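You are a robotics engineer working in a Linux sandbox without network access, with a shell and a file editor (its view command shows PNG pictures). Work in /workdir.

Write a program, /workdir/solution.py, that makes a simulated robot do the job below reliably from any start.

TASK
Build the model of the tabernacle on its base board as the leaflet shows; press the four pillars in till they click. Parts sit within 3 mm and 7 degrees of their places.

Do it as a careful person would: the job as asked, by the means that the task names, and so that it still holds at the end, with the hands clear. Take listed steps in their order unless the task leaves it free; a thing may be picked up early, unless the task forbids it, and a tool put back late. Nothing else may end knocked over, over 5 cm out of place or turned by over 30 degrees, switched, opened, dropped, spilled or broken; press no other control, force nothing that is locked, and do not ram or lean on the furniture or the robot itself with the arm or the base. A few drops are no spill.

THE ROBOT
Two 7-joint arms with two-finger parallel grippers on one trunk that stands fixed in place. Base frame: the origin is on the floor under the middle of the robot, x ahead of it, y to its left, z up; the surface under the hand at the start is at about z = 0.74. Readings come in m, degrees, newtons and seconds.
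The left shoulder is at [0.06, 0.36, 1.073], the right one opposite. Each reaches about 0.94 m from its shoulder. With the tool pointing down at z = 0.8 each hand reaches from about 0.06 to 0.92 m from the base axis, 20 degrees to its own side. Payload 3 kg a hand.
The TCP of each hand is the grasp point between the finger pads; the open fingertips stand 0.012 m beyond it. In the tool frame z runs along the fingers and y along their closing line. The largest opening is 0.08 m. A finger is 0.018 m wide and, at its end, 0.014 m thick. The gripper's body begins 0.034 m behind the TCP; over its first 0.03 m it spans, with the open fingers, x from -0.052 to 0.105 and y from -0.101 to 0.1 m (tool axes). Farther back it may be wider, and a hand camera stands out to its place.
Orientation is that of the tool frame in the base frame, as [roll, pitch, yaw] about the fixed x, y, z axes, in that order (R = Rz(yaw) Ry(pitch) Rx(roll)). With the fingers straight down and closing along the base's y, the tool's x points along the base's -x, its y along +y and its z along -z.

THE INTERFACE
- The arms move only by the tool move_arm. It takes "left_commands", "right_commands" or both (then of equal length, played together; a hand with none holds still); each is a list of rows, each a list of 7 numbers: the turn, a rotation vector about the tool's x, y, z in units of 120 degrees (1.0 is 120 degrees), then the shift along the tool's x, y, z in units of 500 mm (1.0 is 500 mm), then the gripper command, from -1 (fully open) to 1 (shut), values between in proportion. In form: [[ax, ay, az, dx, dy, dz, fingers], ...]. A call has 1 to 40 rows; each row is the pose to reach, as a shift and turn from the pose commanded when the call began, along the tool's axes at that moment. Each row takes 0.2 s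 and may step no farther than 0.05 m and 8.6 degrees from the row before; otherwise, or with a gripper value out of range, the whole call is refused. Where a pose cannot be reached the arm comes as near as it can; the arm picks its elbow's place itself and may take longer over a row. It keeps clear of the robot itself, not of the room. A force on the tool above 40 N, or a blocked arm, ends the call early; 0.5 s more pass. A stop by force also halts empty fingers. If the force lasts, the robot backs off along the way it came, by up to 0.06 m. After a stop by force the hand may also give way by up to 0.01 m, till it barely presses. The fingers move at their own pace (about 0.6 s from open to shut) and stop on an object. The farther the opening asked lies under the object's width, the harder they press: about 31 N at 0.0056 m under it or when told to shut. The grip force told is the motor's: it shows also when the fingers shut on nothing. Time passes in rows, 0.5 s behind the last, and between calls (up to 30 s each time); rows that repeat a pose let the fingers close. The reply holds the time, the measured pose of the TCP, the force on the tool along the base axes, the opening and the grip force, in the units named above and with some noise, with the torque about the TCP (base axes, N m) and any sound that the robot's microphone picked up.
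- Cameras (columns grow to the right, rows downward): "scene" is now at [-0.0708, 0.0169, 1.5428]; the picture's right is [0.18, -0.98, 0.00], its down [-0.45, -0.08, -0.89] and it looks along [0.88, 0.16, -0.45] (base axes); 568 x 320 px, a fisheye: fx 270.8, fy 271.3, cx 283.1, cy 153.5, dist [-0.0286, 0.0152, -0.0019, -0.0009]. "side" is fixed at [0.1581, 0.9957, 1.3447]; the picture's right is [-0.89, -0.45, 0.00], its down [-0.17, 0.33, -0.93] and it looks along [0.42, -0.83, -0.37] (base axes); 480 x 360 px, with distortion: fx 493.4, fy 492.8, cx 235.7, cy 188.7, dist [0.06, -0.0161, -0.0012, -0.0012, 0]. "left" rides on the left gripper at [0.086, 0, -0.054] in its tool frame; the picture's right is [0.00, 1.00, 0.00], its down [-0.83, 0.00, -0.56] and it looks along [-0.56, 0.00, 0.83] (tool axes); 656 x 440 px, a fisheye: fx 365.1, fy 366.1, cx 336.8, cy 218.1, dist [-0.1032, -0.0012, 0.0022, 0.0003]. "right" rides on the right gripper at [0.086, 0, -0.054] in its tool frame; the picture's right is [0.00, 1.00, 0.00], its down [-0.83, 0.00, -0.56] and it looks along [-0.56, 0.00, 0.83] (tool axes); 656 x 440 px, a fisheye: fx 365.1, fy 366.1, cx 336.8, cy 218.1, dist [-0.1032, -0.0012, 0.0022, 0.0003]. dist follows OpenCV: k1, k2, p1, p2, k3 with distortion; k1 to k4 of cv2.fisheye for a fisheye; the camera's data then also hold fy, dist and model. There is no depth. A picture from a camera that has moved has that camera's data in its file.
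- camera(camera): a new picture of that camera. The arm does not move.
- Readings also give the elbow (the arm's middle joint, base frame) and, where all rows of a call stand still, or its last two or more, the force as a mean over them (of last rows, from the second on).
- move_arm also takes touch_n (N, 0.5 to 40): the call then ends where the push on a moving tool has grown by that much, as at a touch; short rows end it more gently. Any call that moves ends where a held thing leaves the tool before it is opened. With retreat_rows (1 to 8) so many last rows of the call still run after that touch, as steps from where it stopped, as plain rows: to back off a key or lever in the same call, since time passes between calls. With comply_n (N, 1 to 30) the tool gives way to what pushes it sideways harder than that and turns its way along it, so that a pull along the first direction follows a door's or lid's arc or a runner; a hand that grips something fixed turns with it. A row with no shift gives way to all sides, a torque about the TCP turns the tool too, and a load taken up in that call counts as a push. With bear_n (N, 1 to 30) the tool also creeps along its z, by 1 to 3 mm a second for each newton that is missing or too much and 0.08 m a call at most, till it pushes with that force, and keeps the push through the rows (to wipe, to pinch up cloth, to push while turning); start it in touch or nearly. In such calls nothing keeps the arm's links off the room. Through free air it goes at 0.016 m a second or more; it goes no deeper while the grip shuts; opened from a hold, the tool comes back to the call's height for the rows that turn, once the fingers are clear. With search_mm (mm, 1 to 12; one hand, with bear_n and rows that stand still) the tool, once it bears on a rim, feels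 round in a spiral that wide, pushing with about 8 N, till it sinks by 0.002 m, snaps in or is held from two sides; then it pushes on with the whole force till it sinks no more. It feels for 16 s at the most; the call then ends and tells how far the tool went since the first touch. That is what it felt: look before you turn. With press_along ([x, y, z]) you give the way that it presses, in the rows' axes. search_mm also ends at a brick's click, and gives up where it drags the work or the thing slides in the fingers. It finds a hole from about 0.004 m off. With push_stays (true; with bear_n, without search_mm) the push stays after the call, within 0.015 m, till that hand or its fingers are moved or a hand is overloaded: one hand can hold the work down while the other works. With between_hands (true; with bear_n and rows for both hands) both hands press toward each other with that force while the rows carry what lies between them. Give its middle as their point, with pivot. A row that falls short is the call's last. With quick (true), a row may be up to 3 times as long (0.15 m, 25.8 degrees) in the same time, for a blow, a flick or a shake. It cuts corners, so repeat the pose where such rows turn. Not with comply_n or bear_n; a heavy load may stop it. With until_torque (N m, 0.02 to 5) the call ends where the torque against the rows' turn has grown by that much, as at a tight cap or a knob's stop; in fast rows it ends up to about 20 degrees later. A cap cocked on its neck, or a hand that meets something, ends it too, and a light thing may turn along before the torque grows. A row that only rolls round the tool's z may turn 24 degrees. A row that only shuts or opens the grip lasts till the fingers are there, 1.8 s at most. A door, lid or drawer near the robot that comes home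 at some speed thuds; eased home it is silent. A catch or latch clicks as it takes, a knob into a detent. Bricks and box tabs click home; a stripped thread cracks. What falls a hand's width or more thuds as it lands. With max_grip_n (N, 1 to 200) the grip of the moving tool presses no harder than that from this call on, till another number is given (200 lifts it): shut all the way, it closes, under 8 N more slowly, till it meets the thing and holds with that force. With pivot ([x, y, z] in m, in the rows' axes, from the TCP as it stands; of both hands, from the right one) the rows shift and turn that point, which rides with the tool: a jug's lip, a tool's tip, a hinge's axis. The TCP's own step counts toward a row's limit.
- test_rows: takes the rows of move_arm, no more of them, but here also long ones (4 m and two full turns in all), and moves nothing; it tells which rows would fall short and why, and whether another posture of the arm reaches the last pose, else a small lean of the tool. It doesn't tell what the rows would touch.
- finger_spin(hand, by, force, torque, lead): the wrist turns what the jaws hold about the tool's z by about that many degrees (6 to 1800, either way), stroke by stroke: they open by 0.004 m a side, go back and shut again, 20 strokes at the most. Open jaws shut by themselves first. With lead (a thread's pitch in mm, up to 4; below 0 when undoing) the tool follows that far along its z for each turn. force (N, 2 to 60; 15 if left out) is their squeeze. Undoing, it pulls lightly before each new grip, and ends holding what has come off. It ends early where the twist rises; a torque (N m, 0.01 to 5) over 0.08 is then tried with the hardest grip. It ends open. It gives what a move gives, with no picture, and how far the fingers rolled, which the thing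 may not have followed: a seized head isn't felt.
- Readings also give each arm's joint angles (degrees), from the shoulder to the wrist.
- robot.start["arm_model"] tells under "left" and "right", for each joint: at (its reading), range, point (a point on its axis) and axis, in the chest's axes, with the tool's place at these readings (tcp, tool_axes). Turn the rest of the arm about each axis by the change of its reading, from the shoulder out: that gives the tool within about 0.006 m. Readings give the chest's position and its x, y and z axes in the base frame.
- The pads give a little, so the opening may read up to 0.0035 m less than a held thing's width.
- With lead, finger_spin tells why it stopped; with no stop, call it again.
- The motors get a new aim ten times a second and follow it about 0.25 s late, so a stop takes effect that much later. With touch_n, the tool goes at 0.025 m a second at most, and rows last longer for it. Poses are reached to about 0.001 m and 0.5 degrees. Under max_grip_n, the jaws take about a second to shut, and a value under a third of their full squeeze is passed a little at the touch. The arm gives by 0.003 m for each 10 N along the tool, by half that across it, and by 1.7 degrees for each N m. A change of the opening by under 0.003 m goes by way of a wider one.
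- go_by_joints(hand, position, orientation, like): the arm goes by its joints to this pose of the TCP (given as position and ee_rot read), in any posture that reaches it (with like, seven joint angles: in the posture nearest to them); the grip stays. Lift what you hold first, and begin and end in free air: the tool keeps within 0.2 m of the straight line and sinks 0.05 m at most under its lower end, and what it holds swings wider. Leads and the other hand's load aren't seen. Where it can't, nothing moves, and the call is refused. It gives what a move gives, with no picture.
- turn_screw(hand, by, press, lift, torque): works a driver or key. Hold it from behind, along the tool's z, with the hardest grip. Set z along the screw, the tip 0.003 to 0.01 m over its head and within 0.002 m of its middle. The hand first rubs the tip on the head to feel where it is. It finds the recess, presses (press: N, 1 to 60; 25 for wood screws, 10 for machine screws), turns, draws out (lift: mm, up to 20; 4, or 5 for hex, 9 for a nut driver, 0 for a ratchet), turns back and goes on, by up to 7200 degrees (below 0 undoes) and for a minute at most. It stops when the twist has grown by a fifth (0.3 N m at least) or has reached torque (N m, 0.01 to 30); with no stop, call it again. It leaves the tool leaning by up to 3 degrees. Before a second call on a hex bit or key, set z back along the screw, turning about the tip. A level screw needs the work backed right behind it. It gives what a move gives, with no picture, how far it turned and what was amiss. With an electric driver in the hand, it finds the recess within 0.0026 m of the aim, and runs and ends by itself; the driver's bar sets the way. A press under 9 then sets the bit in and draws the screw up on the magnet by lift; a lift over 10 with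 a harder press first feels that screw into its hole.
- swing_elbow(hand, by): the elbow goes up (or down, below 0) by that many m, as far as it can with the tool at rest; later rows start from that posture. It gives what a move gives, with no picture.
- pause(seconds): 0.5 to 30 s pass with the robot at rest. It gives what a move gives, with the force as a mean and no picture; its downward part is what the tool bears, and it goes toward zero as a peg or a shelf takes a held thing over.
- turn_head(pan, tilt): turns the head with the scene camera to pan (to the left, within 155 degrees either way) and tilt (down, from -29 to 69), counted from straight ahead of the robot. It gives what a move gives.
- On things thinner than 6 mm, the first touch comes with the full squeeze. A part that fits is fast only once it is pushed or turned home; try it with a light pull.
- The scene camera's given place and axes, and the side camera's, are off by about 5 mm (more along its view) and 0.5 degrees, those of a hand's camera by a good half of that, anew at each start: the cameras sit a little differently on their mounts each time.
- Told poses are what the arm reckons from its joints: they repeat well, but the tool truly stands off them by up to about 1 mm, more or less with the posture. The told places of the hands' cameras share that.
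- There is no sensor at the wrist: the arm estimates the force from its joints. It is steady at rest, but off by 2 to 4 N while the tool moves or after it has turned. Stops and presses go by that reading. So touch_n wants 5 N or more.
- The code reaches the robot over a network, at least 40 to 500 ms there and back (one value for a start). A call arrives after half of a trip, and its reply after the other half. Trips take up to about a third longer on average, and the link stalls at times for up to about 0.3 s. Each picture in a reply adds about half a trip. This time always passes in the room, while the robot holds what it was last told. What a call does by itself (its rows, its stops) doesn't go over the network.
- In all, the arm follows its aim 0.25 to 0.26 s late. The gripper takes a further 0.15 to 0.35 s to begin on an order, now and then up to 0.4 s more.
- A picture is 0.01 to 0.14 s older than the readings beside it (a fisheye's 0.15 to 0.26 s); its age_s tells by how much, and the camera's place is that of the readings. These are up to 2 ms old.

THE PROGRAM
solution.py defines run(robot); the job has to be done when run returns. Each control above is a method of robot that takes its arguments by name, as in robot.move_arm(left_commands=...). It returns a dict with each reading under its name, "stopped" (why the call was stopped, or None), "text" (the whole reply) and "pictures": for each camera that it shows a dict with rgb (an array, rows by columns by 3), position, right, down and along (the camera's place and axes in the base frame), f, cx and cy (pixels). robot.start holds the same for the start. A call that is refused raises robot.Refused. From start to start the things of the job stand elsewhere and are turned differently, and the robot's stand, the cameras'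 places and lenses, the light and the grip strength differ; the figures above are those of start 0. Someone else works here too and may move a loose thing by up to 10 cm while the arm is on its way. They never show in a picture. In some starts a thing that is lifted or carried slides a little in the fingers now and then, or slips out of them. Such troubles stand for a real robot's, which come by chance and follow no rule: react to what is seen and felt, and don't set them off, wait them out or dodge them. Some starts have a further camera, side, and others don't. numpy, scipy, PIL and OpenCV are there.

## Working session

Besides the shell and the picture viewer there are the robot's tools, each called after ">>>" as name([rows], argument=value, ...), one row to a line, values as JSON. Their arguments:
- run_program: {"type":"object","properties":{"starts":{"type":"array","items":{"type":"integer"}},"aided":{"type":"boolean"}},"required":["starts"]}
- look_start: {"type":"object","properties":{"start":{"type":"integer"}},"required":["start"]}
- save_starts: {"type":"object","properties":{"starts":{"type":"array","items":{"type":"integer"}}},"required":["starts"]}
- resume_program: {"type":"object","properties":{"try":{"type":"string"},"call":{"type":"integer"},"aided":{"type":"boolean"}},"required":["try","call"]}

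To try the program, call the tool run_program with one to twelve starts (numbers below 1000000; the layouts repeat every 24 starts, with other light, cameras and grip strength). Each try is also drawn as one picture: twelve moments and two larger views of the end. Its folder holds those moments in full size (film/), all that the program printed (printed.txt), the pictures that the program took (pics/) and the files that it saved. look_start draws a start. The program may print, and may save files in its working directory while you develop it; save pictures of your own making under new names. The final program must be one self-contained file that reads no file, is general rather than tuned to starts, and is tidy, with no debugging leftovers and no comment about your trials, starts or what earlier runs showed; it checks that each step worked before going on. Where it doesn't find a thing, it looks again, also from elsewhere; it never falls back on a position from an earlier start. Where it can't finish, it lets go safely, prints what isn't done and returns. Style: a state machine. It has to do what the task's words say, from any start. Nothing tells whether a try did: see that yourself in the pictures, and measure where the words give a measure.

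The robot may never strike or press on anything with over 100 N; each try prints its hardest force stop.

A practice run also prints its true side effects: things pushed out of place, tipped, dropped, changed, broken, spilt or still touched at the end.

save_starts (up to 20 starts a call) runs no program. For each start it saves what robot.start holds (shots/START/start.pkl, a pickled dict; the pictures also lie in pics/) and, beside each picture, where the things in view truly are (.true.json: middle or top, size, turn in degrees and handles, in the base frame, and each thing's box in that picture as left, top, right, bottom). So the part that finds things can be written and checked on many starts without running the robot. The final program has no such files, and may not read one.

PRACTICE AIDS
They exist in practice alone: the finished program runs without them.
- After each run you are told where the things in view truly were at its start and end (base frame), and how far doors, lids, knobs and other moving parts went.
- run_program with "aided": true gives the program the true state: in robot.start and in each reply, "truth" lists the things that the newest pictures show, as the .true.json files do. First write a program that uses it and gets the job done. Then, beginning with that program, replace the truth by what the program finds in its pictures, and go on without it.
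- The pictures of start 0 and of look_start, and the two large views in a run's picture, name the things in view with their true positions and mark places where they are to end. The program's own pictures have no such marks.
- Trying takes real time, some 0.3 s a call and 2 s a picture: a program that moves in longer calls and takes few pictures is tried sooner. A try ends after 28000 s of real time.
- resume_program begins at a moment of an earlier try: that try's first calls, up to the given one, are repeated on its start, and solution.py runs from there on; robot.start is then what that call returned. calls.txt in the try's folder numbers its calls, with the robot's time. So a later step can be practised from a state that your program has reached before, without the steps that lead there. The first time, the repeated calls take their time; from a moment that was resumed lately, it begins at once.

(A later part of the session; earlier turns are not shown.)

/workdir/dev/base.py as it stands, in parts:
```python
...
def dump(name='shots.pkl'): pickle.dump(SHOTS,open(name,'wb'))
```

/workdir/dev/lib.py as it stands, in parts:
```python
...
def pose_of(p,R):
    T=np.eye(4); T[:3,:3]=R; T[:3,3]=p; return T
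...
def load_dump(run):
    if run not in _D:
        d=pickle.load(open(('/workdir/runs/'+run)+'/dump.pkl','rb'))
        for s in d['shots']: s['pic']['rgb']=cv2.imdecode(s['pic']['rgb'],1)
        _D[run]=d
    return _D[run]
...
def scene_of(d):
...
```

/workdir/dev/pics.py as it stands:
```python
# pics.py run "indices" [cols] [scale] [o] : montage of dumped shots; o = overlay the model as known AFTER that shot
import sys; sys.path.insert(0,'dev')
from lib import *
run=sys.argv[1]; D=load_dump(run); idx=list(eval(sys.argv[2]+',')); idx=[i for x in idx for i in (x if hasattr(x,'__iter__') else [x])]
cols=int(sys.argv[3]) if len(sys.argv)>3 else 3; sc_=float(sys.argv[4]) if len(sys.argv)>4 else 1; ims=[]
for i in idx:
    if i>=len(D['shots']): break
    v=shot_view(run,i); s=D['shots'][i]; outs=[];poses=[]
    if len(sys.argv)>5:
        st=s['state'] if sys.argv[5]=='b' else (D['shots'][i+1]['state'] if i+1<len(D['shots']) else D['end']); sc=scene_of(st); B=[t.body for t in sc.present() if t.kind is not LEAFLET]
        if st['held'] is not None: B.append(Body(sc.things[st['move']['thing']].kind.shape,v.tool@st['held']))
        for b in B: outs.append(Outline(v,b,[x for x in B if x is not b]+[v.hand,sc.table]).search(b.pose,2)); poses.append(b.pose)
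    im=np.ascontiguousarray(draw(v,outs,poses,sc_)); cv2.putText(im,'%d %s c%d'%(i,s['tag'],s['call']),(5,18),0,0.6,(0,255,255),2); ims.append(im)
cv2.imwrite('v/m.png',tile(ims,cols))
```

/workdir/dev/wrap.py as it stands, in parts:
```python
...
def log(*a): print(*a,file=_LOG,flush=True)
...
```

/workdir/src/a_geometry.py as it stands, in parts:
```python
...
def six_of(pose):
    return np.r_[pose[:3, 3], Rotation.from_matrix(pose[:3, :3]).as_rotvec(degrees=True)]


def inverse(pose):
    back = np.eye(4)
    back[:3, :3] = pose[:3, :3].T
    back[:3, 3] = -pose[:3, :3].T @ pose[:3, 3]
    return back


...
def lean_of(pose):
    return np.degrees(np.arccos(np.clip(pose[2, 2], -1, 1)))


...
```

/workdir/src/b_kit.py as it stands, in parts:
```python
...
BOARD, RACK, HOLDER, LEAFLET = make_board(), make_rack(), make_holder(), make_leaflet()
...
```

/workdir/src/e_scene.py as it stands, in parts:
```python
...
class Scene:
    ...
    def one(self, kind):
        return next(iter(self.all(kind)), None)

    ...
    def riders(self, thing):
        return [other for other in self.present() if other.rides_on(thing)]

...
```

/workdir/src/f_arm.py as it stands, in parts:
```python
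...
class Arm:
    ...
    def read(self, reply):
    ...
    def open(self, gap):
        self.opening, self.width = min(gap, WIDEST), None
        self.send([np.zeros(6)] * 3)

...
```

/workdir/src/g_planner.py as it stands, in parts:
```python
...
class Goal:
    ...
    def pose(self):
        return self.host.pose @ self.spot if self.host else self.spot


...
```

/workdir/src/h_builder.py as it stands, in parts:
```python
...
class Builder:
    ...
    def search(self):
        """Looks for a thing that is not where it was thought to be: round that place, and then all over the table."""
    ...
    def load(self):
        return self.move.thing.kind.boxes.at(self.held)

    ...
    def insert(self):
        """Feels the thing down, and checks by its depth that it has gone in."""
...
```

>>> run_program(starts=[84,85,86,87,89,90,92,93,94,95], aided=true)

```text
start 84: the program ran to its end; ended at 1152 s after 818 calls; force stops 0; side effects: none; picture: runs/024_start84/film.png
truly, at the start (base frame, m): model base board middle [0.744, -0.128, 0.755], turned -85.0 degrees; model ark middle [0.568, 0.087, 0.752], turned -70.0 degrees; winged ark lid middle [0.766, -0.421, 0.753], turned 134.0 degrees; incense altar middle [0.559, -0.097, 0.757], turned 55.0 degrees; showbread table middle [0.545, -0.029, 0.756], turned 8.0 degrees; seven-branched lampstand middle [0.835, -0.405, 0.764], turned 169.0 degrees; laver foot middle [0.584, 0.222, 0.753], turned 20.0 degrees; laver basin middle [0.815, -0.473, 0.749], turned 166.0 degrees; bronze altar middle [0.587, -0.203, 0.757], turned 141.0 degrees; fire grate middle [0.619, -0.401, 0.754], turned 71.0 degrees; end wall panel middle [0.719, 0.142, 0.783], turned -84.0 degrees; short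 wall panel middle [0.649, 0.135, 0.783], turned -84.0 degrees; short wall panel middle [0.754, 0.146, 0.783], turned -84.0 degrees; long wall panel middle [0.684, 0.139, 0.783], turned -84.0 degrees; long wall panel middle [0.789, 0.15, 0.783], turned -84.0 degrees; purple veil panel middle [0.823, 0.153, 0.78], turned -84.0 degrees
truly, at the end (base frame, m): model base board middle [0.701, -0.128, 0.755], turned -85.0 degrees; model ark middle [0.69, -0.003, 0.767], turned -85.0 degrees; winged ark lid middle [0.69, -0.003, 0.786], turned 95.0 degrees; incense altar middle [0.696, -0.077, 0.772], turned 6.0 degrees; showbread table middle [0.721, -0.13, 0.771], turned -85.0 degrees; seven-branched lampstand middle [0.681, -0.134, 0.779], turned -85.0 degrees; laver foot middle [0.71, -0.225, 0.768], turned -21.0 degrees; laver basin middle [0.71, -0.224, 0.784], turned -170.0 degrees; bronze altar middle [0.715, -0.276, 0.772], turned 95.0 degrees; fire grate middle [0.715, -0.276, 0.792], turned 95.0 degrees; end wall panel middle [0.686, 0.035, 0.798], turned -175.0 degrees; short wall panel middle [0.735, 0.002, 0.798], turned -85.0 degrees; short wall panel middle [0.644, -0.007, 0.798], turned -85.0 degrees; long wall panel middle [0.745, -0.112, 0.798], turned -85.0 degrees; long wall panel middle [0.654, -0.121, 0.798], turned -85.0 degrees; purple veil panel middle [0.693, -0.046, 0.81], turned -175.0 degrees
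[217] the ark is not where it was
the long wall is not seen in its seat
the laver foot is not seen in its seat
calls 818 sim 1152 s real 1259 s open seats 0

start 85: the program ran to its end; ended at 17 s after 13 calls; force stops 0; side effects: none; picture: runs/024_start85/film.png
truly, at the start (base frame, m): model base board middle [0.753, -0.152, 0.755], turned -93.0 degrees; model ark middle [0.622, -0.179, 0.752], turned 9.0 degrees; winged ark lid middle [0.574, -0.173, 0.753], turned 37.0 degrees; incense altar middle [0.618, -0.094, 0.757], turned 118.0 degrees; showbread table middle [0.671, -0.54, 0.756], turned 165.0 degrees; seven-branched lampstand middle [0.691, -0.37, 0.764], turned -178.0 degrees; laver foot middle [0.585, -0.055, 0.753], turned 47.0 degrees; laver basin middle [0.785, -0.409, 0.749], turned 147.0 degrees; bronze altar middle [0.567, -0.262, 0.757], turned 132.0 degrees; fire grate middle [0.884, -0.45, 0.754], turned -90.0 degrees; end wall panel middle [0.715, 0.129, 0.783], turned -81.0 degrees; short wall panel middle [0.646, 0.117, 0.783], turned -81.0 degrees; short wall panel middle [0.749, 0.134, 0.783], turned -81.0 degrees; long wall panel middle [0.68, 0.123, 0.783], turned -81.0 degrees; long wall panel middle [0.784, 0.14, 0.783], turned -81.0 degrees; purple veil panel middle [0.818, 0.146, 0.78], turned -81.0 degrees
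truly, at the end (base frame, m): model base board middle [0.753, -0.152, 0.755], turned -93.0 degrees; model ark middle [0.622, -0.179, 0.752], turned 9.0 degrees; winged ark lid middle [0.574, -0.173, 0.753], turned 37.0 degrees; incense altar middle [0.618, -0.094, 0.757], turned 118.0 degrees; showbread table middle [0.671, -0.54, 0.756], turned 165.0 degrees; seven-branched lampstand middle [0.691, -0.37, 0.764], turned -178.0 degrees; laver foot middle [0.585, -0.055, 0.753], turned 47.0 degrees; laver basin middle [0.785, -0.409, 0.749], turned 147.0 degrees; bronze altar middle [0.567, -0.262, 0.757], turned 132.0 degrees; fire grate middle [0.884, -0.45, 0.754], turned -90.0 degrees; end wall panel middle [0.715, 0.129, 0.783], turned -81.0 degrees; short wall panel middle [0.646, 0.117, 0.783], turned -81.0 degrees; short wall panel middle [0.749, 0.134, 0.783], turned -81.0 degrees; long wall panel middle [0.68, 0.123, 0.783], turned -81.0 degrees; long wall panel middle [0.784, 0.14, 0.783], turned -81.0 degrees; purple veil panel middle [0.818, 0.146, 0.78], turned -81.0 degrees
[13] the table is not found
not done: bronze altar, laver foot, showbread table, incense altar, ark, lampstand, fire grate, laver basin, ark lid, pillar, pillar, pillar, pillar, short wall, long wall, end wall, short wall, long wall, red screen, purple veil
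calls 13 sim 16 s real 12 s open seats 20

start 86: the program ran to its end; ended at 1235 s after 878 calls; force stops 0; side effects: none; picture: runs/024_start86/film.png
truly, at the start (base frame, m): model base board middle [0.756, -0.161, 0.755], turned -90.0 degrees; model ark middle [0.596, 0.055, 0.752], turned 78.0 degrees; winged ark lid middle [0.689, -0.389, 0.753], turned 162.0 degrees; incense altar middle [0.615, -0.276, 0.757], turned -86.0 degrees; showbread table middle [0.549, -0.28, 0.756], turned 139.0 degrees; seven-branched lampstand middle [0.747, -0.391, 0.764], turned -42.0 degrees; laver foot middle [0.645, -0.086, 0.753], turned 47.0 degrees; laver basin middle [0.567, -0.464, 0.749], turned -109.0 degrees; bronze altar middle [0.877, -0.499, 0.757], turned -77.0 degrees; fire grate middle [0.568, -0.343, 0.754], turned -80.0 degrees; end wall panel middle [0.757, 0.139, 0.783], turned -94.0 degrees; short wall panel middle [0.688, 0.144, 0.783], turned -94.0 degrees; short wall panel middle [0.792, 0.137, 0.783], turned -94.0 degrees; long wall panel middle [0.723, 0.142, 0.783], turned -94.0 degrees; long wall panel middle [0.827, 0.134, 0.783], turned -94.0 degrees; purple veil panel middle [0.862, 0.131, 0.78], turned -94.0 degrees
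truly, at the end (base frame, m): model base board middle [0.715, -0.163, 0.755], turned -90.0 degrees; model ark middle [0.716, -0.037, 0.767], turned 90.0 degrees; winged ark lid middle [0.717, -0.037, 0.786], turned -90.0 degrees; incense altar middle [0.715, -0.111, 0.772], turned -90.0 degrees; showbread table middle [0.735, -0.167, 0.771], turned 90.0 degrees; seven-branched lampstand middle [0.695, -0.166, 0.779], turned 90.0 degrees; laver foot middle [0.715, -0.259, 0.768], turned 17.0 degrees; laver basin middle [0.715, -0.259, 0.784], turned -83.0 degrees; bronze altar middle [0.714, -0.311, 0.772], turned -90.0 degrees; fire grate middle [0.715, -0.311, 0.792], turned -90.0 degrees; end wall panel middle [0.716, 0.001, 0.798], turned 180.0 degrees; short wall panel middle [0.762, -0.037, 0.798], turned -90.0 degrees; short wall panel middle [0.67, -0.037, 0.798], turned -90.0 degrees; long wall panel middle [0.761, -0.15, 0.798], turned -90.0 degrees; long wall panel middle [0.669, -0.151, 0.798], turned -90.0 degrees; purple veil panel middle [0.715, -0.08, 0.81], turned 180.0 degrees
the short wall is not seen in its seat
the long wall is not seen in its seat
the end wall is not seen in its seat
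the laver foot is not seen in its seat
calls 878 sim 1235 s real 1392 s open seats 0

start 87: the program ran to its end; ended at 1068 s after 814 calls; force stops 3, the hardest at 51 N; side effects: none; picture: runs/024_start87/film.png
truly, at the start (base frame, m): model base board middle [0.76, -0.167, 0.755], turned -90.0 degrees; model ark middle [0.612, -0.133, 0.752], turned 93.0 degrees; winged ark lid middle [0.564, -0.229, 0.753], turned 142.0 degrees; incense altar middle [0.584, -0.277, 0.757], turned -140.0 degrees; showbread table middle [0.576, -0.35, 0.756], turned 100.0 degrees; seven-branched lampstand middle [0.55, -0.116, 0.764], turned 50.0 degrees; laver foot middle [0.643, 0.001, 0.753], turned 175.0 degrees; laver basin middle [0.632, -0.298, 0.749], turned -100.0 degrees; bronze altar middle [0.597, -0.457, 0.757], turned 104.0 degrees; fire grate middle [0.628, -0.191, 0.754], turned -53.0 degrees; end wall panel middle [0.67, 0.105, 0.783], turned -93.0 degrees; short wall panel middle [0.6, 0.108, 0.783], turned -93.0 degrees; short wall panel middle [0.705, 0.103, 0.783], turned -93.0 degrees; long wall panel middle [0.635, 0.107, 0.783], turned -93.0 degrees; long wall panel middle [0.74, 0.102, 0.783], turned -93.0 degrees; purple veil panel middle [0.775, 0.1, 0.78], turned -93.0 degrees
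truly, at the end (base frame, m): model base board middle [0.718, -0.168, 0.755], turned -90.0 degrees; model ark middle [0.718, -0.042, 0.767], turned 90.0 degrees; winged ark lid middle [0.718, -0.042, 0.786], turned 90.0 degrees; incense altar middle [0.718, -0.116, 0.772], turned -89.0 degrees; showbread table middle [0.739, -0.171, 0.771], turned 90.0 degrees; seven-branched lampstand middle [0.699, -0.172, 0.779], turned 91.0 degrees; laver foot middle [0.719, -0.264, 0.768], turned 175.0 degrees; laver basin middle [0.72, -0.264, 0.784], turned -101.0 degrees; bronze altar middle [0.719, -0.316, 0.772], turned 0.0 degrees; fire grate middle [0.72, -0.316, 0.792], turned -180.0 degrees; end wall panel middle [0.717, -0.003, 0.798], turned -179.0 degrees; short wall panel middle [0.763, -0.042, 0.798], turned -90.0 degrees; short wall panel middle [0.672, -0.042, 0.798], turned -90.0 degrees; long wall panel middle [0.764, -0.155, 0.798], turned -90.0 degrees; long wall panel middle [0.672, -0.156, 0.798], turned 90.0 degrees; purple veil panel middle [0.755, 0.102, 0.781], turned -93.0 degrees
[724] a move ended early: stopped in row 3 (left hand): the force on the tool passed its limit at 43 N (the readings are from after the stop); the commanded pose is now the measured one
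[747] a move ended early: stopped in row 2 (right hand): the force on the tool passed its limit at 51 N (the readings are from after the stop); the commanded pose is now the measured one
[803] a move ended early: stopped in row 2 (left hand): the force on the tool passed its limit at 47 N (the readings are from after the stop); the commanded pose is now the measured one
[812] no way is found to fit the red screen
not done: red screen, purple veil
calls 814 sim 1068 s real 1199 s open seats 2

start 89: the program ran to its end; ended at 1163 s after 790 calls; force stops 3, the hardest at 49 N; side effects: none; picture: runs/024_start89/film.png
truly, at the start (base frame, m): model base board middle [0.725, -0.156, 0.755], turned -87.0 degrees; model ark middle [0.594, -0.044, 0.752], turned 2.0 degrees; winged ark lid middle [0.812, -0.4, 0.753], turned -85.0 degrees; incense altar middle [0.569, -0.323, 0.757], turned 93.0 degrees; showbread table middle [0.792, -0.512, 0.756], turned 143.0 degrees; seven-branched lampstand middle [0.57, -0.514, 0.764], turned -163.0 degrees; laver foot middle [0.586, 0.011, 0.753], turned 113.0 degrees; laver basin middle [0.757, -0.415, 0.749], turned -25.0 degrees; bronze altar middle [0.598, -0.213, 0.757], turned -8.0 degrees; fire grate middle [0.693, -0.454, 0.754], turned 16.0 degrees; end wall panel middle [0.763, 0.133, 0.783], turned -87.0 degrees; short wall panel middle [0.693, 0.129, 0.783], turned -87.0 degrees; short wall panel middle [0.798, 0.135, 0.783], turned -87.0 degrees; long wall panel middle [0.728, 0.131, 0.783], turned -87.0 degrees; long wall panel middle [0.833, 0.136, 0.783], turned -87.0 degrees; purple veil panel middle [0.868, 0.138, 0.78], turned -87.0 degrees
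truly, at the end (base frame, m): model base board middle [0.685, -0.156, 0.755], turned -86.0 degrees; model ark middle [0.676, -0.03, 0.767], turned -86.0 degrees; winged ark lid middle [0.676, -0.03, 0.786], turned -86.0 degrees; incense altar middle [0.681, -0.105, 0.772], turned -176.0 degrees; showbread table middle [0.705, -0.159, 0.771], turned -86.0 degrees; seven-branched lampstand middle [0.666, -0.162, 0.779], turned -86.0 degrees; laver foot middle [0.692, -0.253, 0.768], turned 85.0 degrees; laver basin middle [0.693, -0.253, 0.784], turned -9.0 degrees; bronze altar middle [0.696, -0.305, 0.772], turned 4.0 degrees; fire grate middle [0.696, -0.305, 0.792], turned 4.0 degrees; end wall panel middle [0.674, 0.007, 0.798], turned -176.0 degrees; short wall panel middle [0.722, -0.027, 0.798], turned -86.0 degrees; short wall panel middle [0.63, -0.034, 0.798], turned -86.0 degrees; long wall panel middle [0.73, -0.141, 0.798], turned -86.0 degrees; long wall panel middle [0.638, -0.147, 0.798], turned -86.0 degrees; purple veil panel middle [0.752, 0.132, 0.78], turned -87.0 degrees
[709] a move ended early: stopped in row 3 (left hand): the force on the tool passed its limit at 44 N (the readings are from after the stop); the commanded pose is now the measured one
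[726] a move ended early: stopped in row 3 (left hand): the force on the tool passed its limit at 44 N (the readings are from after the stop); the commanded pose is now the measured one
[779] a move ended early: stopped in row 3 (left hand): the force on the tool passed its limit at 49 N (the readings are from after the stop); the commanded pose is now the measured one
[788] no way is found to fit the red screen
not done: red screen, purple veil
calls 790 sim 1162 s real 1283 s open seats 2

start 90: the program ran to its end; ended at 1542 s after 1110 calls; force stops 0; side effects: none; picture: runs/024_start90/film.png
truly, at the start (base frame, m): model base board middle [0.744, -0.148, 0.755], turned -90.0 degrees; model ark middle [0.597, -0.081, 0.752], turned -48.0 degrees; winged ark lid middle [0.628, -0.529, 0.753], turned -81.0 degrees; incense altar middle [0.603, -0.288, 0.757], turned 179.0 degrees; showbread table middle [0.568, -0.33, 0.756], turned -99.0 degrees; seven-branched lampstand middle [0.76, -0.394, 0.764], turned -92.0 degrees; laver foot middle [0.634, 0.207, 0.753], turned 68.0 degrees; laver basin middle [0.825, -0.44, 0.749], turned -139.0 degrees; bronze altar middle [0.759, -0.536, 0.757], turned 170.0 degrees; fire grate middle [0.77, -0.482, 0.754], turned -167.0 degrees; end wall panel middle [0.633, 0.122, 0.783], turned -87.0 degrees; short wall panel middle [0.563, 0.119, 0.783], turned -87.0 degrees; short wall panel middle [0.668, 0.124, 0.783], turned -87.0 degrees; long wall panel middle [0.598, 0.12, 0.783], turned -87.0 degrees; long wall panel middle [0.703, 0.125, 0.783], turned -87.0 degrees; purple veil panel middle [0.738, 0.127, 0.78], turned -87.0 degrees
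truly, at the end (base frame, m): model base board middle [0.701, -0.148, 0.755], turned -90.0 degrees; model ark middle [0.701, -0.023, 0.767], turned -90.0 degrees; winged ark lid middle [0.702, -0.023, 0.786], turned -90.0 degrees; incense altar middle [0.701, -0.097, 0.772], turned -180.0 degrees; showbread table middle [0.721, -0.153, 0.771], turned -90.0 degrees; seven-branched lampstand middle [0.682, -0.152, 0.779], turned -90.0 degrees; laver foot middle [0.702, -0.245, 0.768], turned 53.0 degrees; laver basin middle [0.702, -0.245, 0.784], turned -106.0 degrees; bronze altar middle [0.702, -0.297, 0.772], turned -90.0 degrees; fire grate middle [0.702, -0.297, 0.792], turned -180.0 degrees; end wall panel middle [0.701, 0.015, 0.798], turned -180.0 degrees; short wall panel middle [0.655, -0.023, 0.798], turned -90.0 degrees; short wall panel middle [0.747, -0.023, 0.798], turned -90.0 degrees; long wall panel middle [0.747, -0.136, 0.798], turned -90.0 degrees; long wall panel middle [0.655, -0.137, 0.798], turned -90.0 degrees; purple veil panel middle [0.7, -0.067, 0.81], turned -180.0 degrees
the long wall is not seen in its seat
the end wall is not seen in its seat
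the laver foot is not seen in its seat
calls 1110 sim 1542 s real 1816 s open seats 0

start 92: the program ran to its end; ended at 665 s after 494 calls; force stops 0; side effects: none; picture: runs/024_start92/film.png
truly, at the start (base frame, m): model base board middle [0.731, -0.144, 0.755], turned -91.0 degrees; model ark middle [0.594, -0.105, 0.752], turned -75.0 degrees; winged ark lid middle [0.832, -0.428, 0.753], turned 109.0 degrees; incense altar middle [0.621, -0.24, 0.757], turned 75.0 degrees; showbread table middle [0.573, -0.554, 0.756], turned -6.0 degrees; seven-branched lampstand middle [0.631, -0.394, 0.764], turned -80.0 degrees; laver foot middle [0.566, -0.248, 0.753], turned -119.0 degrees; laver basin middle [0.768, -0.428, 0.749], turned -65.0 degrees; bronze altar middle [0.848, -0.534, 0.757], turned -66.0 degrees; fire grate middle [0.786, -0.503, 0.754], turned -143.0 degrees; end wall panel middle [0.655, 0.13, 0.783], turned -81.0 degrees; short wall panel middle [0.586, 0.119, 0.783], turned -81.0 degrees; short wall panel middle [0.69, 0.135, 0.783], turned -81.0 degrees; long wall panel middle [0.621, 0.125, 0.783], turned -81.0 degrees; long wall panel middle [0.724, 0.14, 0.783], turned -81.0 degrees; purple veil panel middle [0.759, 0.145, 0.78], turned -81.0 degrees
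truly, at the end (base frame, m): model base board middle [0.689, -0.143, 0.755], turned -91.0 degrees; model ark middle [0.692, -0.017, 0.767], turned -91.0 degrees; winged ark lid middle [0.692, -0.018, 0.786], turned 89.0 degrees; incense altar middle [0.69, -0.091, 0.772], turned 89.0 degrees; showbread table middle [0.709, -0.147, 0.771], turned 89.0 degrees; seven-branched lampstand middle [0.669, -0.146, 0.779], turned 89.0 degrees; laver foot middle [0.688, -0.24, 0.768], turned -134.0 degrees; laver basin middle [0.688, -0.239, 0.784], turned -51.0 degrees; bronze altar middle [0.687, -0.291, 0.772], turned -1.0 degrees; fire grate middle [0.687, -0.291, 0.792], turned -91.0 degrees; end wall panel middle [0.655, 0.13, 0.783], turned -81.0 degrees; short wall panel middle [0.586, 0.119, 0.783], turned -81.0 degrees; short wall panel middle [0.69, 0.135, 0.783], turned -81.0 degrees; long wall panel middle [0.621, 0.125, 0.783], turned -81.0 degrees; long wall panel middle [0.724, 0.14, 0.783], turned -81.0 degrees; purple veil panel middle [0.759, 0.145, 0.78], turned -81.0 degrees
[337] the laver basin is not where it was
[458] the pillar left the hand
[492] the pillar is not found
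not done: pillar, pillar, pillar, pillar, short wall, long wall, end wall, short wall, long wall, red screen, purple veil
calls 494 sim 665 s real 692 s open seats 11

start 93: the program ran to its end; ended at 1515 s after 839 calls; force stops 3, the hardest at 44 N; side effects: none; picture: runs/024_start93/film.png
truly, at the start (base frame, m): model base board middle [0.759, -0.167, 0.755], turned -91.0 degrees; model ark middle [0.629, -0.315, 0.752], turned 137.0 degrees; winged ark lid middle [0.682, -0.452, 0.753], turned -155.0 degrees; incense altar middle [0.647, -0.113, 0.757], turned 80.0 degrees; showbread table middle [0.583, -0.071, 0.756], turned -62.0 degrees; seven-branched lampstand middle [0.799, -0.488, 0.764], turned -135.0 degrees; laver foot middle [0.624, -0.024, 0.753], turned -97.0 degrees; laver basin middle [0.613, -0.522, 0.749], turned -132.0 degrees; bronze altar middle [0.624, -0.192, 0.757], turned -163.0 degrees; fire grate middle [0.889, -0.481, 0.754], turned 179.0 degrees; end wall panel middle [0.704, 0.118, 0.783], turned -96.0 degrees; short wall panel middle [0.635, 0.125, 0.783], turned -96.0 degrees; short wall panel middle [0.739, 0.114, 0.783], turned -96.0 degrees; long wall panel middle [0.67, 0.121, 0.783], turned -96.0 degrees; long wall panel middle [0.774, 0.11, 0.783], turned -96.0 degrees; purple veil panel middle [0.809, 0.107, 0.78], turned -96.0 degrees
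truly, at the end (base frame, m): model base board middle [0.716, -0.167, 0.755], turned -91.0 degrees; model ark middle [0.718, -0.041, 0.767], turned 89.0 degrees; winged ark lid middle [0.718, -0.041, 0.786], turned -91.0 degrees; incense altar middle [0.716, -0.115, 0.772], turned 89.0 degrees; showbread table middle [0.737, -0.17, 0.771], turned -91.0 degrees; seven-branched lampstand middle [0.697, -0.171, 0.779], turned -91.0 degrees; laver foot middle [0.716, -0.263, 0.768], turned -110.0 degrees; laver basin middle [0.716, -0.263, 0.784], turned -104.0 degrees; bronze altar middle [0.715, -0.315, 0.772], turned 179.0 degrees; fire grate middle [0.716, -0.315, 0.792], turned 179.0 degrees; end wall panel middle [0.718, -0.003, 0.798], turned 180.0 degrees; short wall panel middle [0.764, -0.041, 0.798], turned -91.0 degrees; short wall panel middle [0.672, -0.04, 0.798], turned -91.0 degrees; long wall panel middle [0.763, -0.155, 0.798], turned -91.0 degrees; long wall panel middle [0.671, -0.154, 0.798], turned 89.0 degrees; purple veil panel middle [0.754, 0.112, 0.781], turned -96.0 degrees
[758] a move ended early: stopped in row 3 (left hand): the force on the tool passed its limit at 41 N (the readings are from after the stop); the commanded pose is now the measured one
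[813] a move ended early: stopped in row 2 (left hand): the force on the tool passed its limit at 44 N (the readings are from after the stop); the commanded pose is now the measured one
[829] a move ended early: stopped in row 3 (left hand): the force on the tool passed its limit at 40 N (the readings are from after the stop); the commanded pose is now the measured one
[837] no way is found to fit the red screen
not done: red screen, purple veil
calls 839 sim 1515 s real 1551 s open seats 2

start 94: the program ran to its end; ended at 1120 s after 872 calls; force stops 1, the hardest at 46 N; side effects: none; picture: runs/024_start94/film.png
truly, at the start (base frame, m): model base board middle [0.738, -0.17, 0.755], turned -90.0 degrees; model ark middle [0.591, -0.134, 0.752], turned 101.0 degrees; winged ark lid middle [0.652, -0.528, 0.753], turned -37.0 degrees; incense altar middle [0.618, -0.004, 0.757], turned 34.0 degrees; showbread table middle [0.576, -0.51, 0.756], turned 168.0 degrees; seven-branched lampstand middle [0.587, -0.062, 0.764], turned -90.0 degrees; laver foot middle [0.557, 0.021, 0.753], turned 159.0 degrees; laver basin middle [0.694, -0.414, 0.749], turned -13.0 degrees; bronze altar middle [0.71, -0.477, 0.757], turned 6.0 degrees; fire grate middle [0.586, -0.186, 0.754], turned 47.0 degrees; end wall panel middle [0.678, 0.115, 0.783], turned -80.0 degrees; short wall panel middle [0.609, 0.104, 0.783], turned -80.0 degrees; short wall panel middle [0.712, 0.121, 0.783], turned -80.0 degrees; long wall panel middle [0.643, 0.109, 0.783], turned -80.0 degrees; long wall panel middle [0.747, 0.127, 0.783], turned -80.0 degrees; purple veil panel middle [0.781, 0.133, 0.78], turned -80.0 degrees
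truly, at the end (base frame, m): model base board middle [0.737, -0.17, 0.755], turned -90.0 degrees; model ark middle [0.736, -0.044, 0.767], turned 90.0 degrees; winged ark lid middle [0.737, -0.044, 0.786], turned 90.0 degrees; incense altar middle [0.737, -0.118, 0.772], turned 1.0 degrees; showbread table middle [0.757, -0.174, 0.771], turned -89.0 degrees; seven-branched lampstand middle [0.717, -0.175, 0.779], turned -90.0 degrees; laver foot middle [0.738, -0.267, 0.768], turned 141.0 degrees; laver basin middle [0.738, -0.268, 0.784], turned -44.0 degrees; bronze altar middle [0.738, -0.319, 0.772], turned 1.0 degrees; fire grate middle [0.738, -0.319, 0.792], turned 1.0 degrees; end wall panel middle [0.736, -0.006, 0.798], turned 0.0 degrees; short wall panel middle [0.782, -0.043, 0.798], turned -90.0 degrees; short wall panel middle [0.69, -0.045, 0.798], turned -89.0 degrees; long wall panel middle [0.783, -0.157, 0.798], turned -90.0 degrees; long wall panel middle [0.691, -0.159, 0.798], turned -89.0 degrees; purple veil panel middle [0.736, -0.088, 0.81], turned -180.0 degrees
[384] the ark lid left the hand
[757] a move ended early: stopped in row 3 (right hand): the force on the tool passed its limit at 46 N (the readings are from after the stop); the commanded pose is now the measured one
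the long wall is not seen in its seat
the end wall is not seen in its seat
the long wall is not seen in its seat
the laver foot is not seen in its seat
calls 872 sim 1120 s real 1293 s open seats 0

start 95: the program ran to its end; ended at 1322 s after 927 calls; force stops 1, the hardest at 47 N; side effects: none; picture: runs/024_start95/film.png
truly, at the start (base frame, m): model base board middle [0.806, -0.18, 0.755], turned -89.0 degrees; model ark middle [0.618, -0.195, 0.752], turned -20.0 degrees; winged ark lid middle [0.861, -0.5, 0.753], turned -13.0 degrees; incense altar middle [0.637, -0.002, 0.757], turned 153.0 degrees; showbread table middle [0.771, -0.425, 0.756], turned -58.0 degrees; seven-branched lampstand middle [0.734, -0.504, 0.764], turned 157.0 degrees; laver foot middle [0.61, 0.047, 0.753], turned -178.0 degrees; laver basin middle [0.799, -0.542, 0.749], turned -151.0 degrees; bronze altar middle [0.649, -0.3, 0.757], turned 43.0 degrees; fire grate middle [0.869, -0.408, 0.754], turned 120.0 degrees; end wall panel middle [0.731, 0.13, 0.783], turned -97.0 degrees; short wall panel middle [0.662, 0.139, 0.783], turned -97.0 degrees; short wall panel middle [0.766, 0.126, 0.783], turned -97.0 degrees; long wall panel middle [0.697, 0.134, 0.783], turned -97.0 degrees; long wall panel middle [0.801, 0.122, 0.783], turned -97.0 degrees; purple veil panel middle [0.836, 0.117, 0.78], turned -97.0 degrees
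truly, at the end (base frame, m): model base board middle [0.765, -0.181, 0.755], turned -88.0 degrees; model ark middle [0.762, -0.055, 0.767], turned -88.0 degrees; winged ark lid middle [0.762, -0.055, 0.786], turned 92.0 degrees; incense altar middle [0.763, -0.129, 0.772], turned 91.0 degrees; showbread table middle [0.785, -0.184, 0.771], turned -89.0 degrees; seven-branched lampstand middle [0.745, -0.185, 0.779], turned 92.0 degrees; laver foot middle [0.768, -0.278, 0.768], turned 166.0 degrees; laver basin middle [0.769, -0.278, 0.784], turned 29.0 degrees; bronze altar middle [0.77, -0.329, 0.772], turned 2.0 degrees; fire grate middle [0.77, -0.329, 0.792], turned 92.0 degrees; end wall panel middle [0.76, -0.017, 0.798], turned -178.0 degrees; short wall panel middle [0.808, -0.053, 0.798], turned -89.0 degrees; short wall panel middle [0.715, -0.056, 0.798], turned -88.0 degrees; long wall panel middle [0.811, -0.167, 0.798], turned -89.0 degrees; long wall panel middle [0.719, -0.17, 0.798], turned -88.0 degrees; purple veil panel middle [0.763, -0.099, 0.81], turned -178.0 degrees
[313] the fire grate is not between the fingers
[395] a move ended early: the grip on the ark lid is not as it should be
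[767] a move ended early: stopped in row 2 (left hand): the force on the tool passed its limit at 47 N (the readings are from after the stop); the commanded pose is now the measured one
the end wall is not seen in its seat
the short wall is not seen in its seat
the long wall is not seen in its seat
the laver foot is not seen in its seat
calls 927 sim 1322 s real 1399 s open seats 0
```

```bash
cd /workdir; python3 dev/lg.py 024_start87 700 815 f | cut -c1-420; python3 dev/lg.py 024_start94 745 760 f | cut -c1-420;  python3 dev/lg.py 024_start95 750 770 f | cut -c1-420
```

```text
INSERT 703 feel -> [-0.1 0.5 1.2] F [0 -0.5 1.8] gap 4.7; |p120 B r2 q0.69 [0 -0.2 0.2] [0 0 0] n203; planks x -0.2 z 0.0 tilt 0.0 share 1.00;
RELEASE 711
CHECK 713 |p121 B r2 q0.78 [0.2 0.1 0.2] [0 -0.1 0] n244; planks x -0.2 z 0.3 tilt 0.0 share 0.83;
CHOOSE 715 => left long wall seat cost 2.1 slant 10 open 5/19 at [717.5 102.2 745.4] to [671.7 -156.9 759.6] (0s);
APPROACH 715 |p122 panel rack r5 q0.92 [0.2 0.1 -0.3] [0 0 0] n459; long wall r5 q0.64 [0.5 -0.1 -0.1] [0.3 0 -0.2] n120;
GRASP 721 call 724 move_arm stopped in row 3 (left hand): the force on the tool passed its limit at 43 N (the; SETBACK a move ended early: stopped in row 3 (left hand): the force on the tool passed its limit at 43 N (the readings are from after the stop); the commanded pose is now the measured one;
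RECOVER 724
SEARCH 726 |p123 |p124 locate share 0.51; locate share 0.15; locate share 0.00; panel rack r8 q0.91 [-0.1 0.9 -0.2] [0 0 -1.] n519;
CHOOSE 734 => right long wall seat cost 3.0 slant 5 open 5/19 at [718.1 102.8 744.7] to [671.7 -156.9 759.6] (0s);
APPROACH 734 |p125 panel rack r5 q0.91 [0.1 0.5 0.7] [-0.1 0 0] n450; long wall r5 q0.65 [-0.9 -0.3 -0.4] [-0.3 0 -0.1] n153;
GRASP 743 call 747 move_arm stopped in row 2 (right hand): the force on the tool passed its limit at 51 N (th; SETBACK a move ended early: stopped in row 2 (right hand): the force on the tool passed its limit at 51 N (the readings are from after the stop); the commanded pose is now the measured one;
RECOVER 747
SEARCH 749 |p126 |p127 locate share 0.52; locate share 0.16; locate share 0.00; panel rack r8 q0.92 [0 1.1 0.1] [0 0 -1.] n512;
CHOOSE 760 => left long wall seat cost 4.9 slant 10 open 5/19 at [718.5 102.1 744.6] to [671.7 -156.9 759.6] (0s);
APPROACH 760 |p128 panel rack r5 q0.91 [0.1 -0.1 -0.3] [0 0 -0.1] n434; long wall r5 q0.67 [0.3 0 0] [0.1 0 0.3] n118;
GRASP 764 |p129 panel rack r2 q0.90 [-0.2 0 0.1] [0 -0.1 0] n467; long wall r2 q0.56 [0.3 0 0] [0.1 0 0.1] n110; long wall r1 q0.56 [0.3 0 0] [0.1 0 0.1] n110; long wall r4 q0.57 [0.3 0 0] [0.1 0 0.1] n110; shut 4.7 for 4.5;
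CARRY 771 |p130 B r2 q0.77 [-0.7 0.5 -0.1] [0 0 0.1] n203; planks x 0.0 z 0.0 tilt 0.0 share 0.64;
ALIGN 778 feel -> [-0.2 0.2 13.1] F [-0.3 -0.9 1.8] gap 4.7; |p131 B r2 q0.67 [-0.4 -0.4 0] [0.1 0.1 -0.1] n230; planks x 0.0 z 0.0 tilt 0.0 share 0.60;
INSERT 782 feel -> [0.6 -0.5 0.4] F [-2.2 1.7 0.1] gap 4.7; |p132 B r2 q0.77 [0.2 0 -0.2] [0.1 0 0] n231; planks x 0.0 z 0.0 tilt 0.0 share 0.70;
RELEASE 789
CHECK 791 |p133 B r2 q0.75 [-0.2 0.3 0.3] [0 0.1 0] n286; planks x 0.0 z 0.2 tilt 0.0 share 1.00;
CHOOSE 793 => left purple veil SLIDE cost 3.6 slant 0 open 14/22 at [752.9 100.7 744.9] to [636.9 106.2 744.8] (0s);
APPROACH 793 |p134 panel rack r5 q0.93 [0 -0.1 0.1] [0 0 0] n524; purple veil r5 q0.78 [0.8 0 0] [2. 0 0] n135;
GRASP 799 call 803 move_arm stopped in row 2 (left hand): the force on the tool passed its limit at 47 N (the; SETBACK a move ended early: stopped in row 2 (left hand): the force on the tool passed its limit at 47 N (the readings are from after the stop); the commanded pose is now the measured one;
RECOVER 803
SEARCH 805 |p135 |p136 locate share 0.52; locate share 0.11; locate share 0.21; panel rack r8 q0.94 [3.2 1.4 -0.3] [0 0.1 -1.] n602;
CHOOSE 812 SETBACK no way is found to the red screen;
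FINISH 812

GRASP 753 call 757 move_arm stopped in row 3 (right hand): the force on the tool passed its limit at 46 N (th; SETBACK a move ended early: stopped in row 3 (right hand): the force on the tool passed its limit at 46 N (the readings are from after the stop); the commanded pose is now the measured one;
RECOVER 757
SEARCH 759 |p130 |p131 locate share 0.46; locate share 0.11; locate share 0.20; panel rack r8 q0.94 [0.2 -1.4 1.] [0 0.1 0.3] n491;

RELEASE 755
CHECK 757 |p129 B r2 q0.74 [-0.2 0.1 0.3] [0 0 0] n242; planks x -0.2 z 0.2 tilt 0.0 share 0.80;
CHOOSE 759 => left long wall SLIDE cost 3.0 slant 0 open 5/19 at [764.2 125. 746.1] to [649.7 138.8 746.1] (0s);
APPROACH 759 |p130 panel rack r5 q0.89 [0 0.2 -0.3] [0 0 0] n450; long wall r5 q0.65 [0.1 0 0] [0.4 0 0.1] n132;
GRASP 763 call 767 move_arm stopped in row 2 (left hand): the force on the tool passed its limit at 47 N (the; SETBACK a move ended early: stopped in row 2 (left hand): the force on the tool passed its limit at 47 N (the readings are from after the stop); the commanded pose is now the measured one;
RECOVER 767
SEARCH 769 |p131 |p132 locate share 0.51; locate share 0.14; locate share -0.37; panel rack r8 q0.91 [-1.4 -1.1 0.6] [0 0.1 -0.4] n550;
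```

```bash
cd /workdir; export OMP_NUM_THREADS=1 OPENBLAS_NUM_THREADS=1; cat > /tmp/g.py <<'EOF'
import sys; sys.path.insert(0,'dev')
from dry import *
D=load_dump('024_start87')
for c,d0,d in D['steps']:
    if 715<c<727: print(c,d0*[1e3,1e3,1e3,1,1,1],d*[1e3,1e3,1e3,1,1,1])
for i in (122,125,128,134):
    s=D['shots'][i]; st=s['state']; sc=scene_of(st); th=sc.things[st['move']['thing']]; T=th.pose@st['move']['grip']; H=pose_of(s['p'],s['R'])
    print(i,s['gap'],st['open'],'tool in thing',six_of(inverse(th.pose)@H)[:3]*1e3,'grip',st['move']['grip'][:3,3]*1e3,st['move']['grip'][:3,2])
    for t in sc.riders(sc.one(RACK)): print('    ',t.kind.name,t.pose[:3,3]*1e3,lean_of(t.pose).round(1))
EOF
python3 /tmp/g.py; python3 dev/pics.py 024_start87 "122,125,128,134" 2 1 o
```

```text
722 [ 0.218 -0.111 -0.038 -0.377 -0.097 -0.13 ] [-0.932 -0.151  0.368  0.206  0.002 -0.228]
723 [ -6.93   -0.242 -33.634   0.206   0.002  -0.228] [ -2.935   2.993 -13.632  -1.755   0.096   0.561]
726 [10.316 -1.444 59.089  0.     0.     0.   ] [ 0.479 -0.034  0.423  0.183  0.002 -0.098]
122 0.0187 [np.float64(0.0125), np.float64(0.018500000000000003)] tool in thing [  1.971  -0.618 103.045] grip [ 1.216  0.    68.894] [-0.174  0.    -0.985]
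     panel rack [682.582 103.8   740.272] 0.1
     long wall [717.532 102.166 745.355] 0.1
     purple veil [752.493 100.528 745.438] 0.1
     red screen [787.455  98.89  745.522] 0.1
125 0.0187 [np.float64(0.018500000000000003), np.float64(0.018500000000000003)] tool in thing [ -0.705   0.862 103.462] grip [-0.61   0.    68.973] [ 0.087  0.    -0.996]
     panel rack [682.975 103.88  739.828] 0.0
     long wall [718.098 102.758 744.734] 0.3
     purple veil [752.905 100.717 744.807] 0.0
     red screen [787.869  99.135 744.796] 0.0
128 0.0187 [np.float64(0.018500000000000003), np.float64(0.018500000000000003)] tool in thing [ -0.767  -0.292 103.847] grip [-1.216  0.    68.894] [ 0.174  0.    -0.985]
     panel rack [683.077 104.132 740.077] 0.0
     long wall [718.473 102.131 744.552] 0.0
     purple veil [753.009 100.973 745.04 ] 0.0
     red screen [787.973  99.394 745.021] 0.0
134 0.0218 [np.float64(0.018500000000000003), np.float64(0.022)] tool in thing [ 0.291  0.034 94.977] grip [-0.  0. 70.] [ 0.  0. -1.]
     panel rack [683.016 104.055 739.842] 0.1
     purple veil [752.932 100.745 744.923] 0.1
     red screen [787.893  99.092 744.963] 0.1
```

View /workdir/v/m.png

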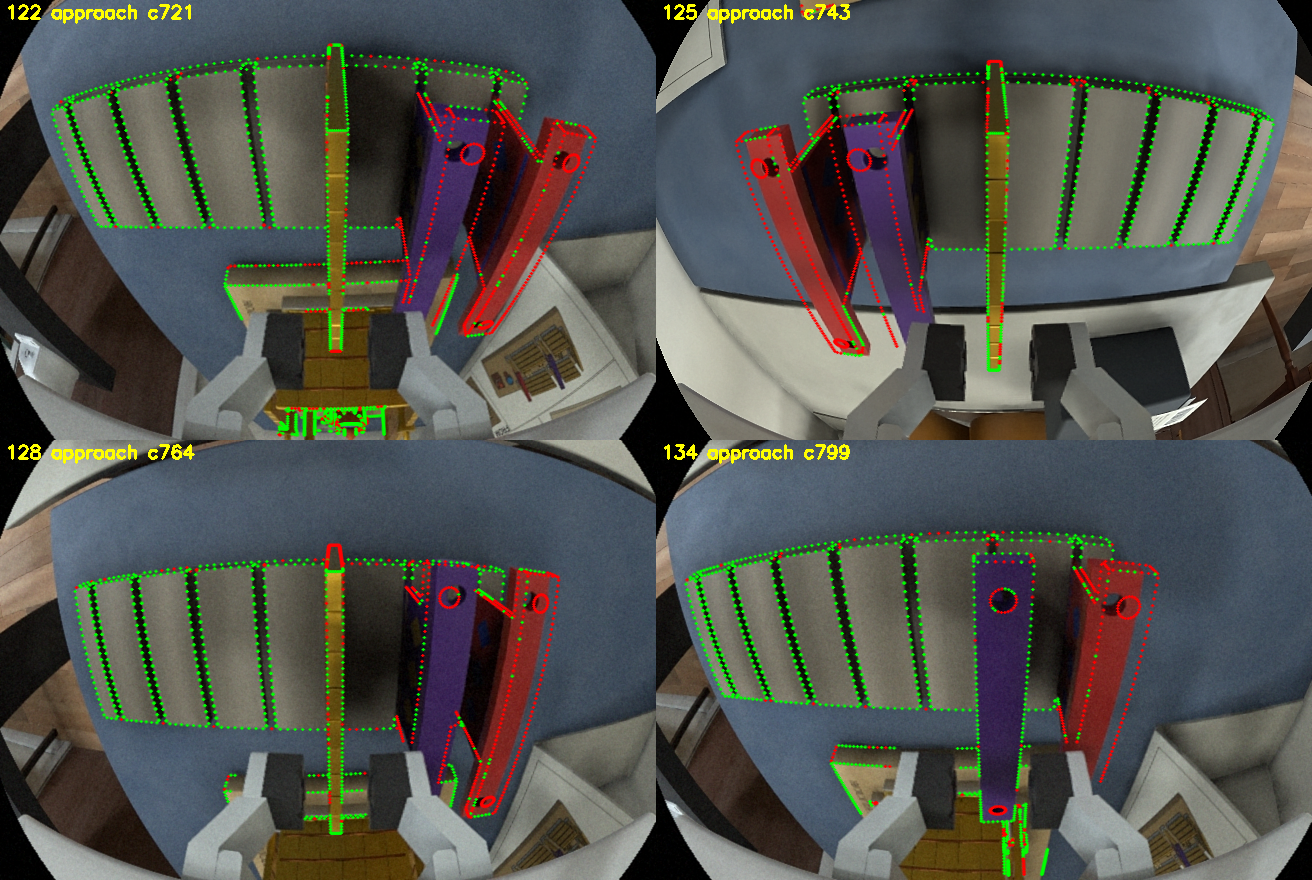

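```bash
cd /workdir; export OMP_NUM_THREADS=1 OPENBLAS_NUM_THREADS=1; cat > /tmp/g.py <<'EOF'
import sys; sys.path.insert(0,'dev')
from dry import *
import glob,os
for run in sorted(glob.glob('runs/02[34]_*')):
    run=os.path.basename(run); D=pickle.load(open('runs/'+run+'/dump.pkl','rb')); out=''; last=None
    for i,s in enumerate(D['shots']):
        T={t['name']:t for t in s['truth'] or []}
        rk=[t for n,t in T.items() if 'rack' in n]
        c=[t for n,t in T.items() if 'veil' in n or 'screen' in n]
        if len(c)<2 or max(t['centre'][2] for t in c)>0.785: continue
        w=[t for t in s['truth'] if 'wall' in t['name'] and t['centre'][2]<0.785]
        cur=(tuple(t.get('tilt') for t in c),round(np.linalg.norm(np.subtract(c[0]['centre'],c[1]['centre']))*1e3),max([t.get('tilt',0) for t in w],default=0))
        if last is None or cur[0]!=last[0]: out+=' p%d:%s%s d%d w%d'%(i,s['tag'][:3],cur[0],cur[1],cur[2])
        last=cur
    print(run[4:],out)
print(c[0])
EOF
python3 /tmp/g.py
```

```text
start72 
start73 
start74 
start75 
start77 
start79  p15:cal(0, 0) d35 w0 p37:app(0, 4) d37 w0
start80 
start81 
start82 
start83 
start84 
start85 
start86 
start87 
start89 
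start90  p14:cal(0, 0) d35 w0 p126:app(4, 4) d35 w4
start92 
start93  p8:cal(0, 0) d35 w0 p102:app(4, 4) d35 w0
start94 
start95 
{'name': 'purple veil panel', 'centre': [0.763, -0.099, 0.81], 'size': [0.112, 0.014, 0.071], 'yaw': -178.0, 'tilt': 0, 'foot_top_z': [0.774, 0.845]}
```

```bash
cd /workdir; export OMP_NUM_THREADS=1 OPENBLAS_NUM_THREADS=1; cat > /tmp/g.py <<'EOF'
import sys; sys.path.insert(0,'dev')
from dry import *
import glob,os
for run in sorted(glob.glob('runs/02[34]_*')):
    run=os.path.basename(run); D=pickle.load(open('runs/'+run+'/dump.pkl','rb')); out=''; last={}
    for i,s in enumerate(D['shots']):
        for t in s['truth'] or []:
            if ('veil' in t['name'] or 'screen' in t['name']) and t['centre'][2]<0.785:
                n=t['name'][0]
                if last.get(n,0)!=t['tilt']:
                    st=s['state']; out+=' %s%d@p%d(%s %s)'%(n,t['tilt'],i,s['tag'][:3],st['things'][st['move']['thing']][0][:5] if st['move'] else '')
                last[n]=t['tilt']
    print(run[4:],out, [re.search(r'CHOOSE call (\d+)',a).group(1)+b.split()[2] for a,b in zip(L,L[1:]) if 'SLIDE' in b] if (L:=open('runs/'+run+'/log.txt').read().split('\n')) else 0)
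EOF
sed -i 's/ if (L:=.*else 0)/)/; s/^    print(run\[4:\]/    L=open("runs\/"+run+"\/log.txt").read().split("\\n"); print(run[4:]/' /tmp/g.py; python3 /tmp/g.py
```

```text
Traceback (most recent call last):
  File "/tmp/g.py", line 13, in <module>
    L=open("runs/"+run+"/log.txt").read().split("\n"); print(run[4:],out, [re.search(r'CHOOSE call (\d+)',a).group(1)+b.split()[2] for a,b in zip(L,L[1:]) if 'SLIDE' in b])
                                                                           ^^^^^^^^^^^^^^^^^^^^^^^^^^^^^^^^^^^^^^^
AttributeError: 'NoneType' object has no attribute 'group'
```

```bash
cd /workdir; export OMP_NUM_THREADS=1 OPENBLAS_NUM_THREADS=1; sed -i 's/\[re.search.*$/[b.split()[2] for b in L if "SLIDE cost" in b])/' /tmp/g.py; python3 /tmp/g.py
```

```text
start72  ['long']
start73  p4@p94(sli long ) p0@p113(car short) ['pillar', 'base', 'long']
start74  ['base', 'short', 'long']
start75  []
start77  p4@p26(sli short) ['short', 'pillar']
start79  r4@p37(app laver) ['pillar', 'short', 'pillar']
start80  ['pillar', 'base', 'purple', 'panel']
start81  ['base', 'short']
start82  p4@p97(sli short) ['pillar', 'base', 'short']
start83  ['base', 'long']
start84  ['base', 'long', 'panel']
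start85  []
start86  p4@p98(sli short) ['base', 'short', 'purple', 'panel']
start87  p4@p91(sli short) p2@p126(sea long ) ['base', 'short', 'purple']
start89  p4@p94(sli long ) p0@p125(sea long ) ['base', 'long']
start90  p4@p27(sli long ) r4@p126(app long ) ['long', 'pillar', 'base', 'short']
start92  ['pillar', 'base']
start93  p4@p101(sli long ) r4@p102(app short) p0@p132(gra long ) p2@p138(sea purpl) p4@p141(sea red s) ['pillar', 'base', 'long', 'purple', 'red']
start94  p4@p128(sli purpl) p3@p130(sea red s) ['pillar', 'long', 'purple', 'panel']
start95  p4@p105(sli long ) p0@p131(sea long ) ['base', 'long', 'long', 'long', 'panel']
```

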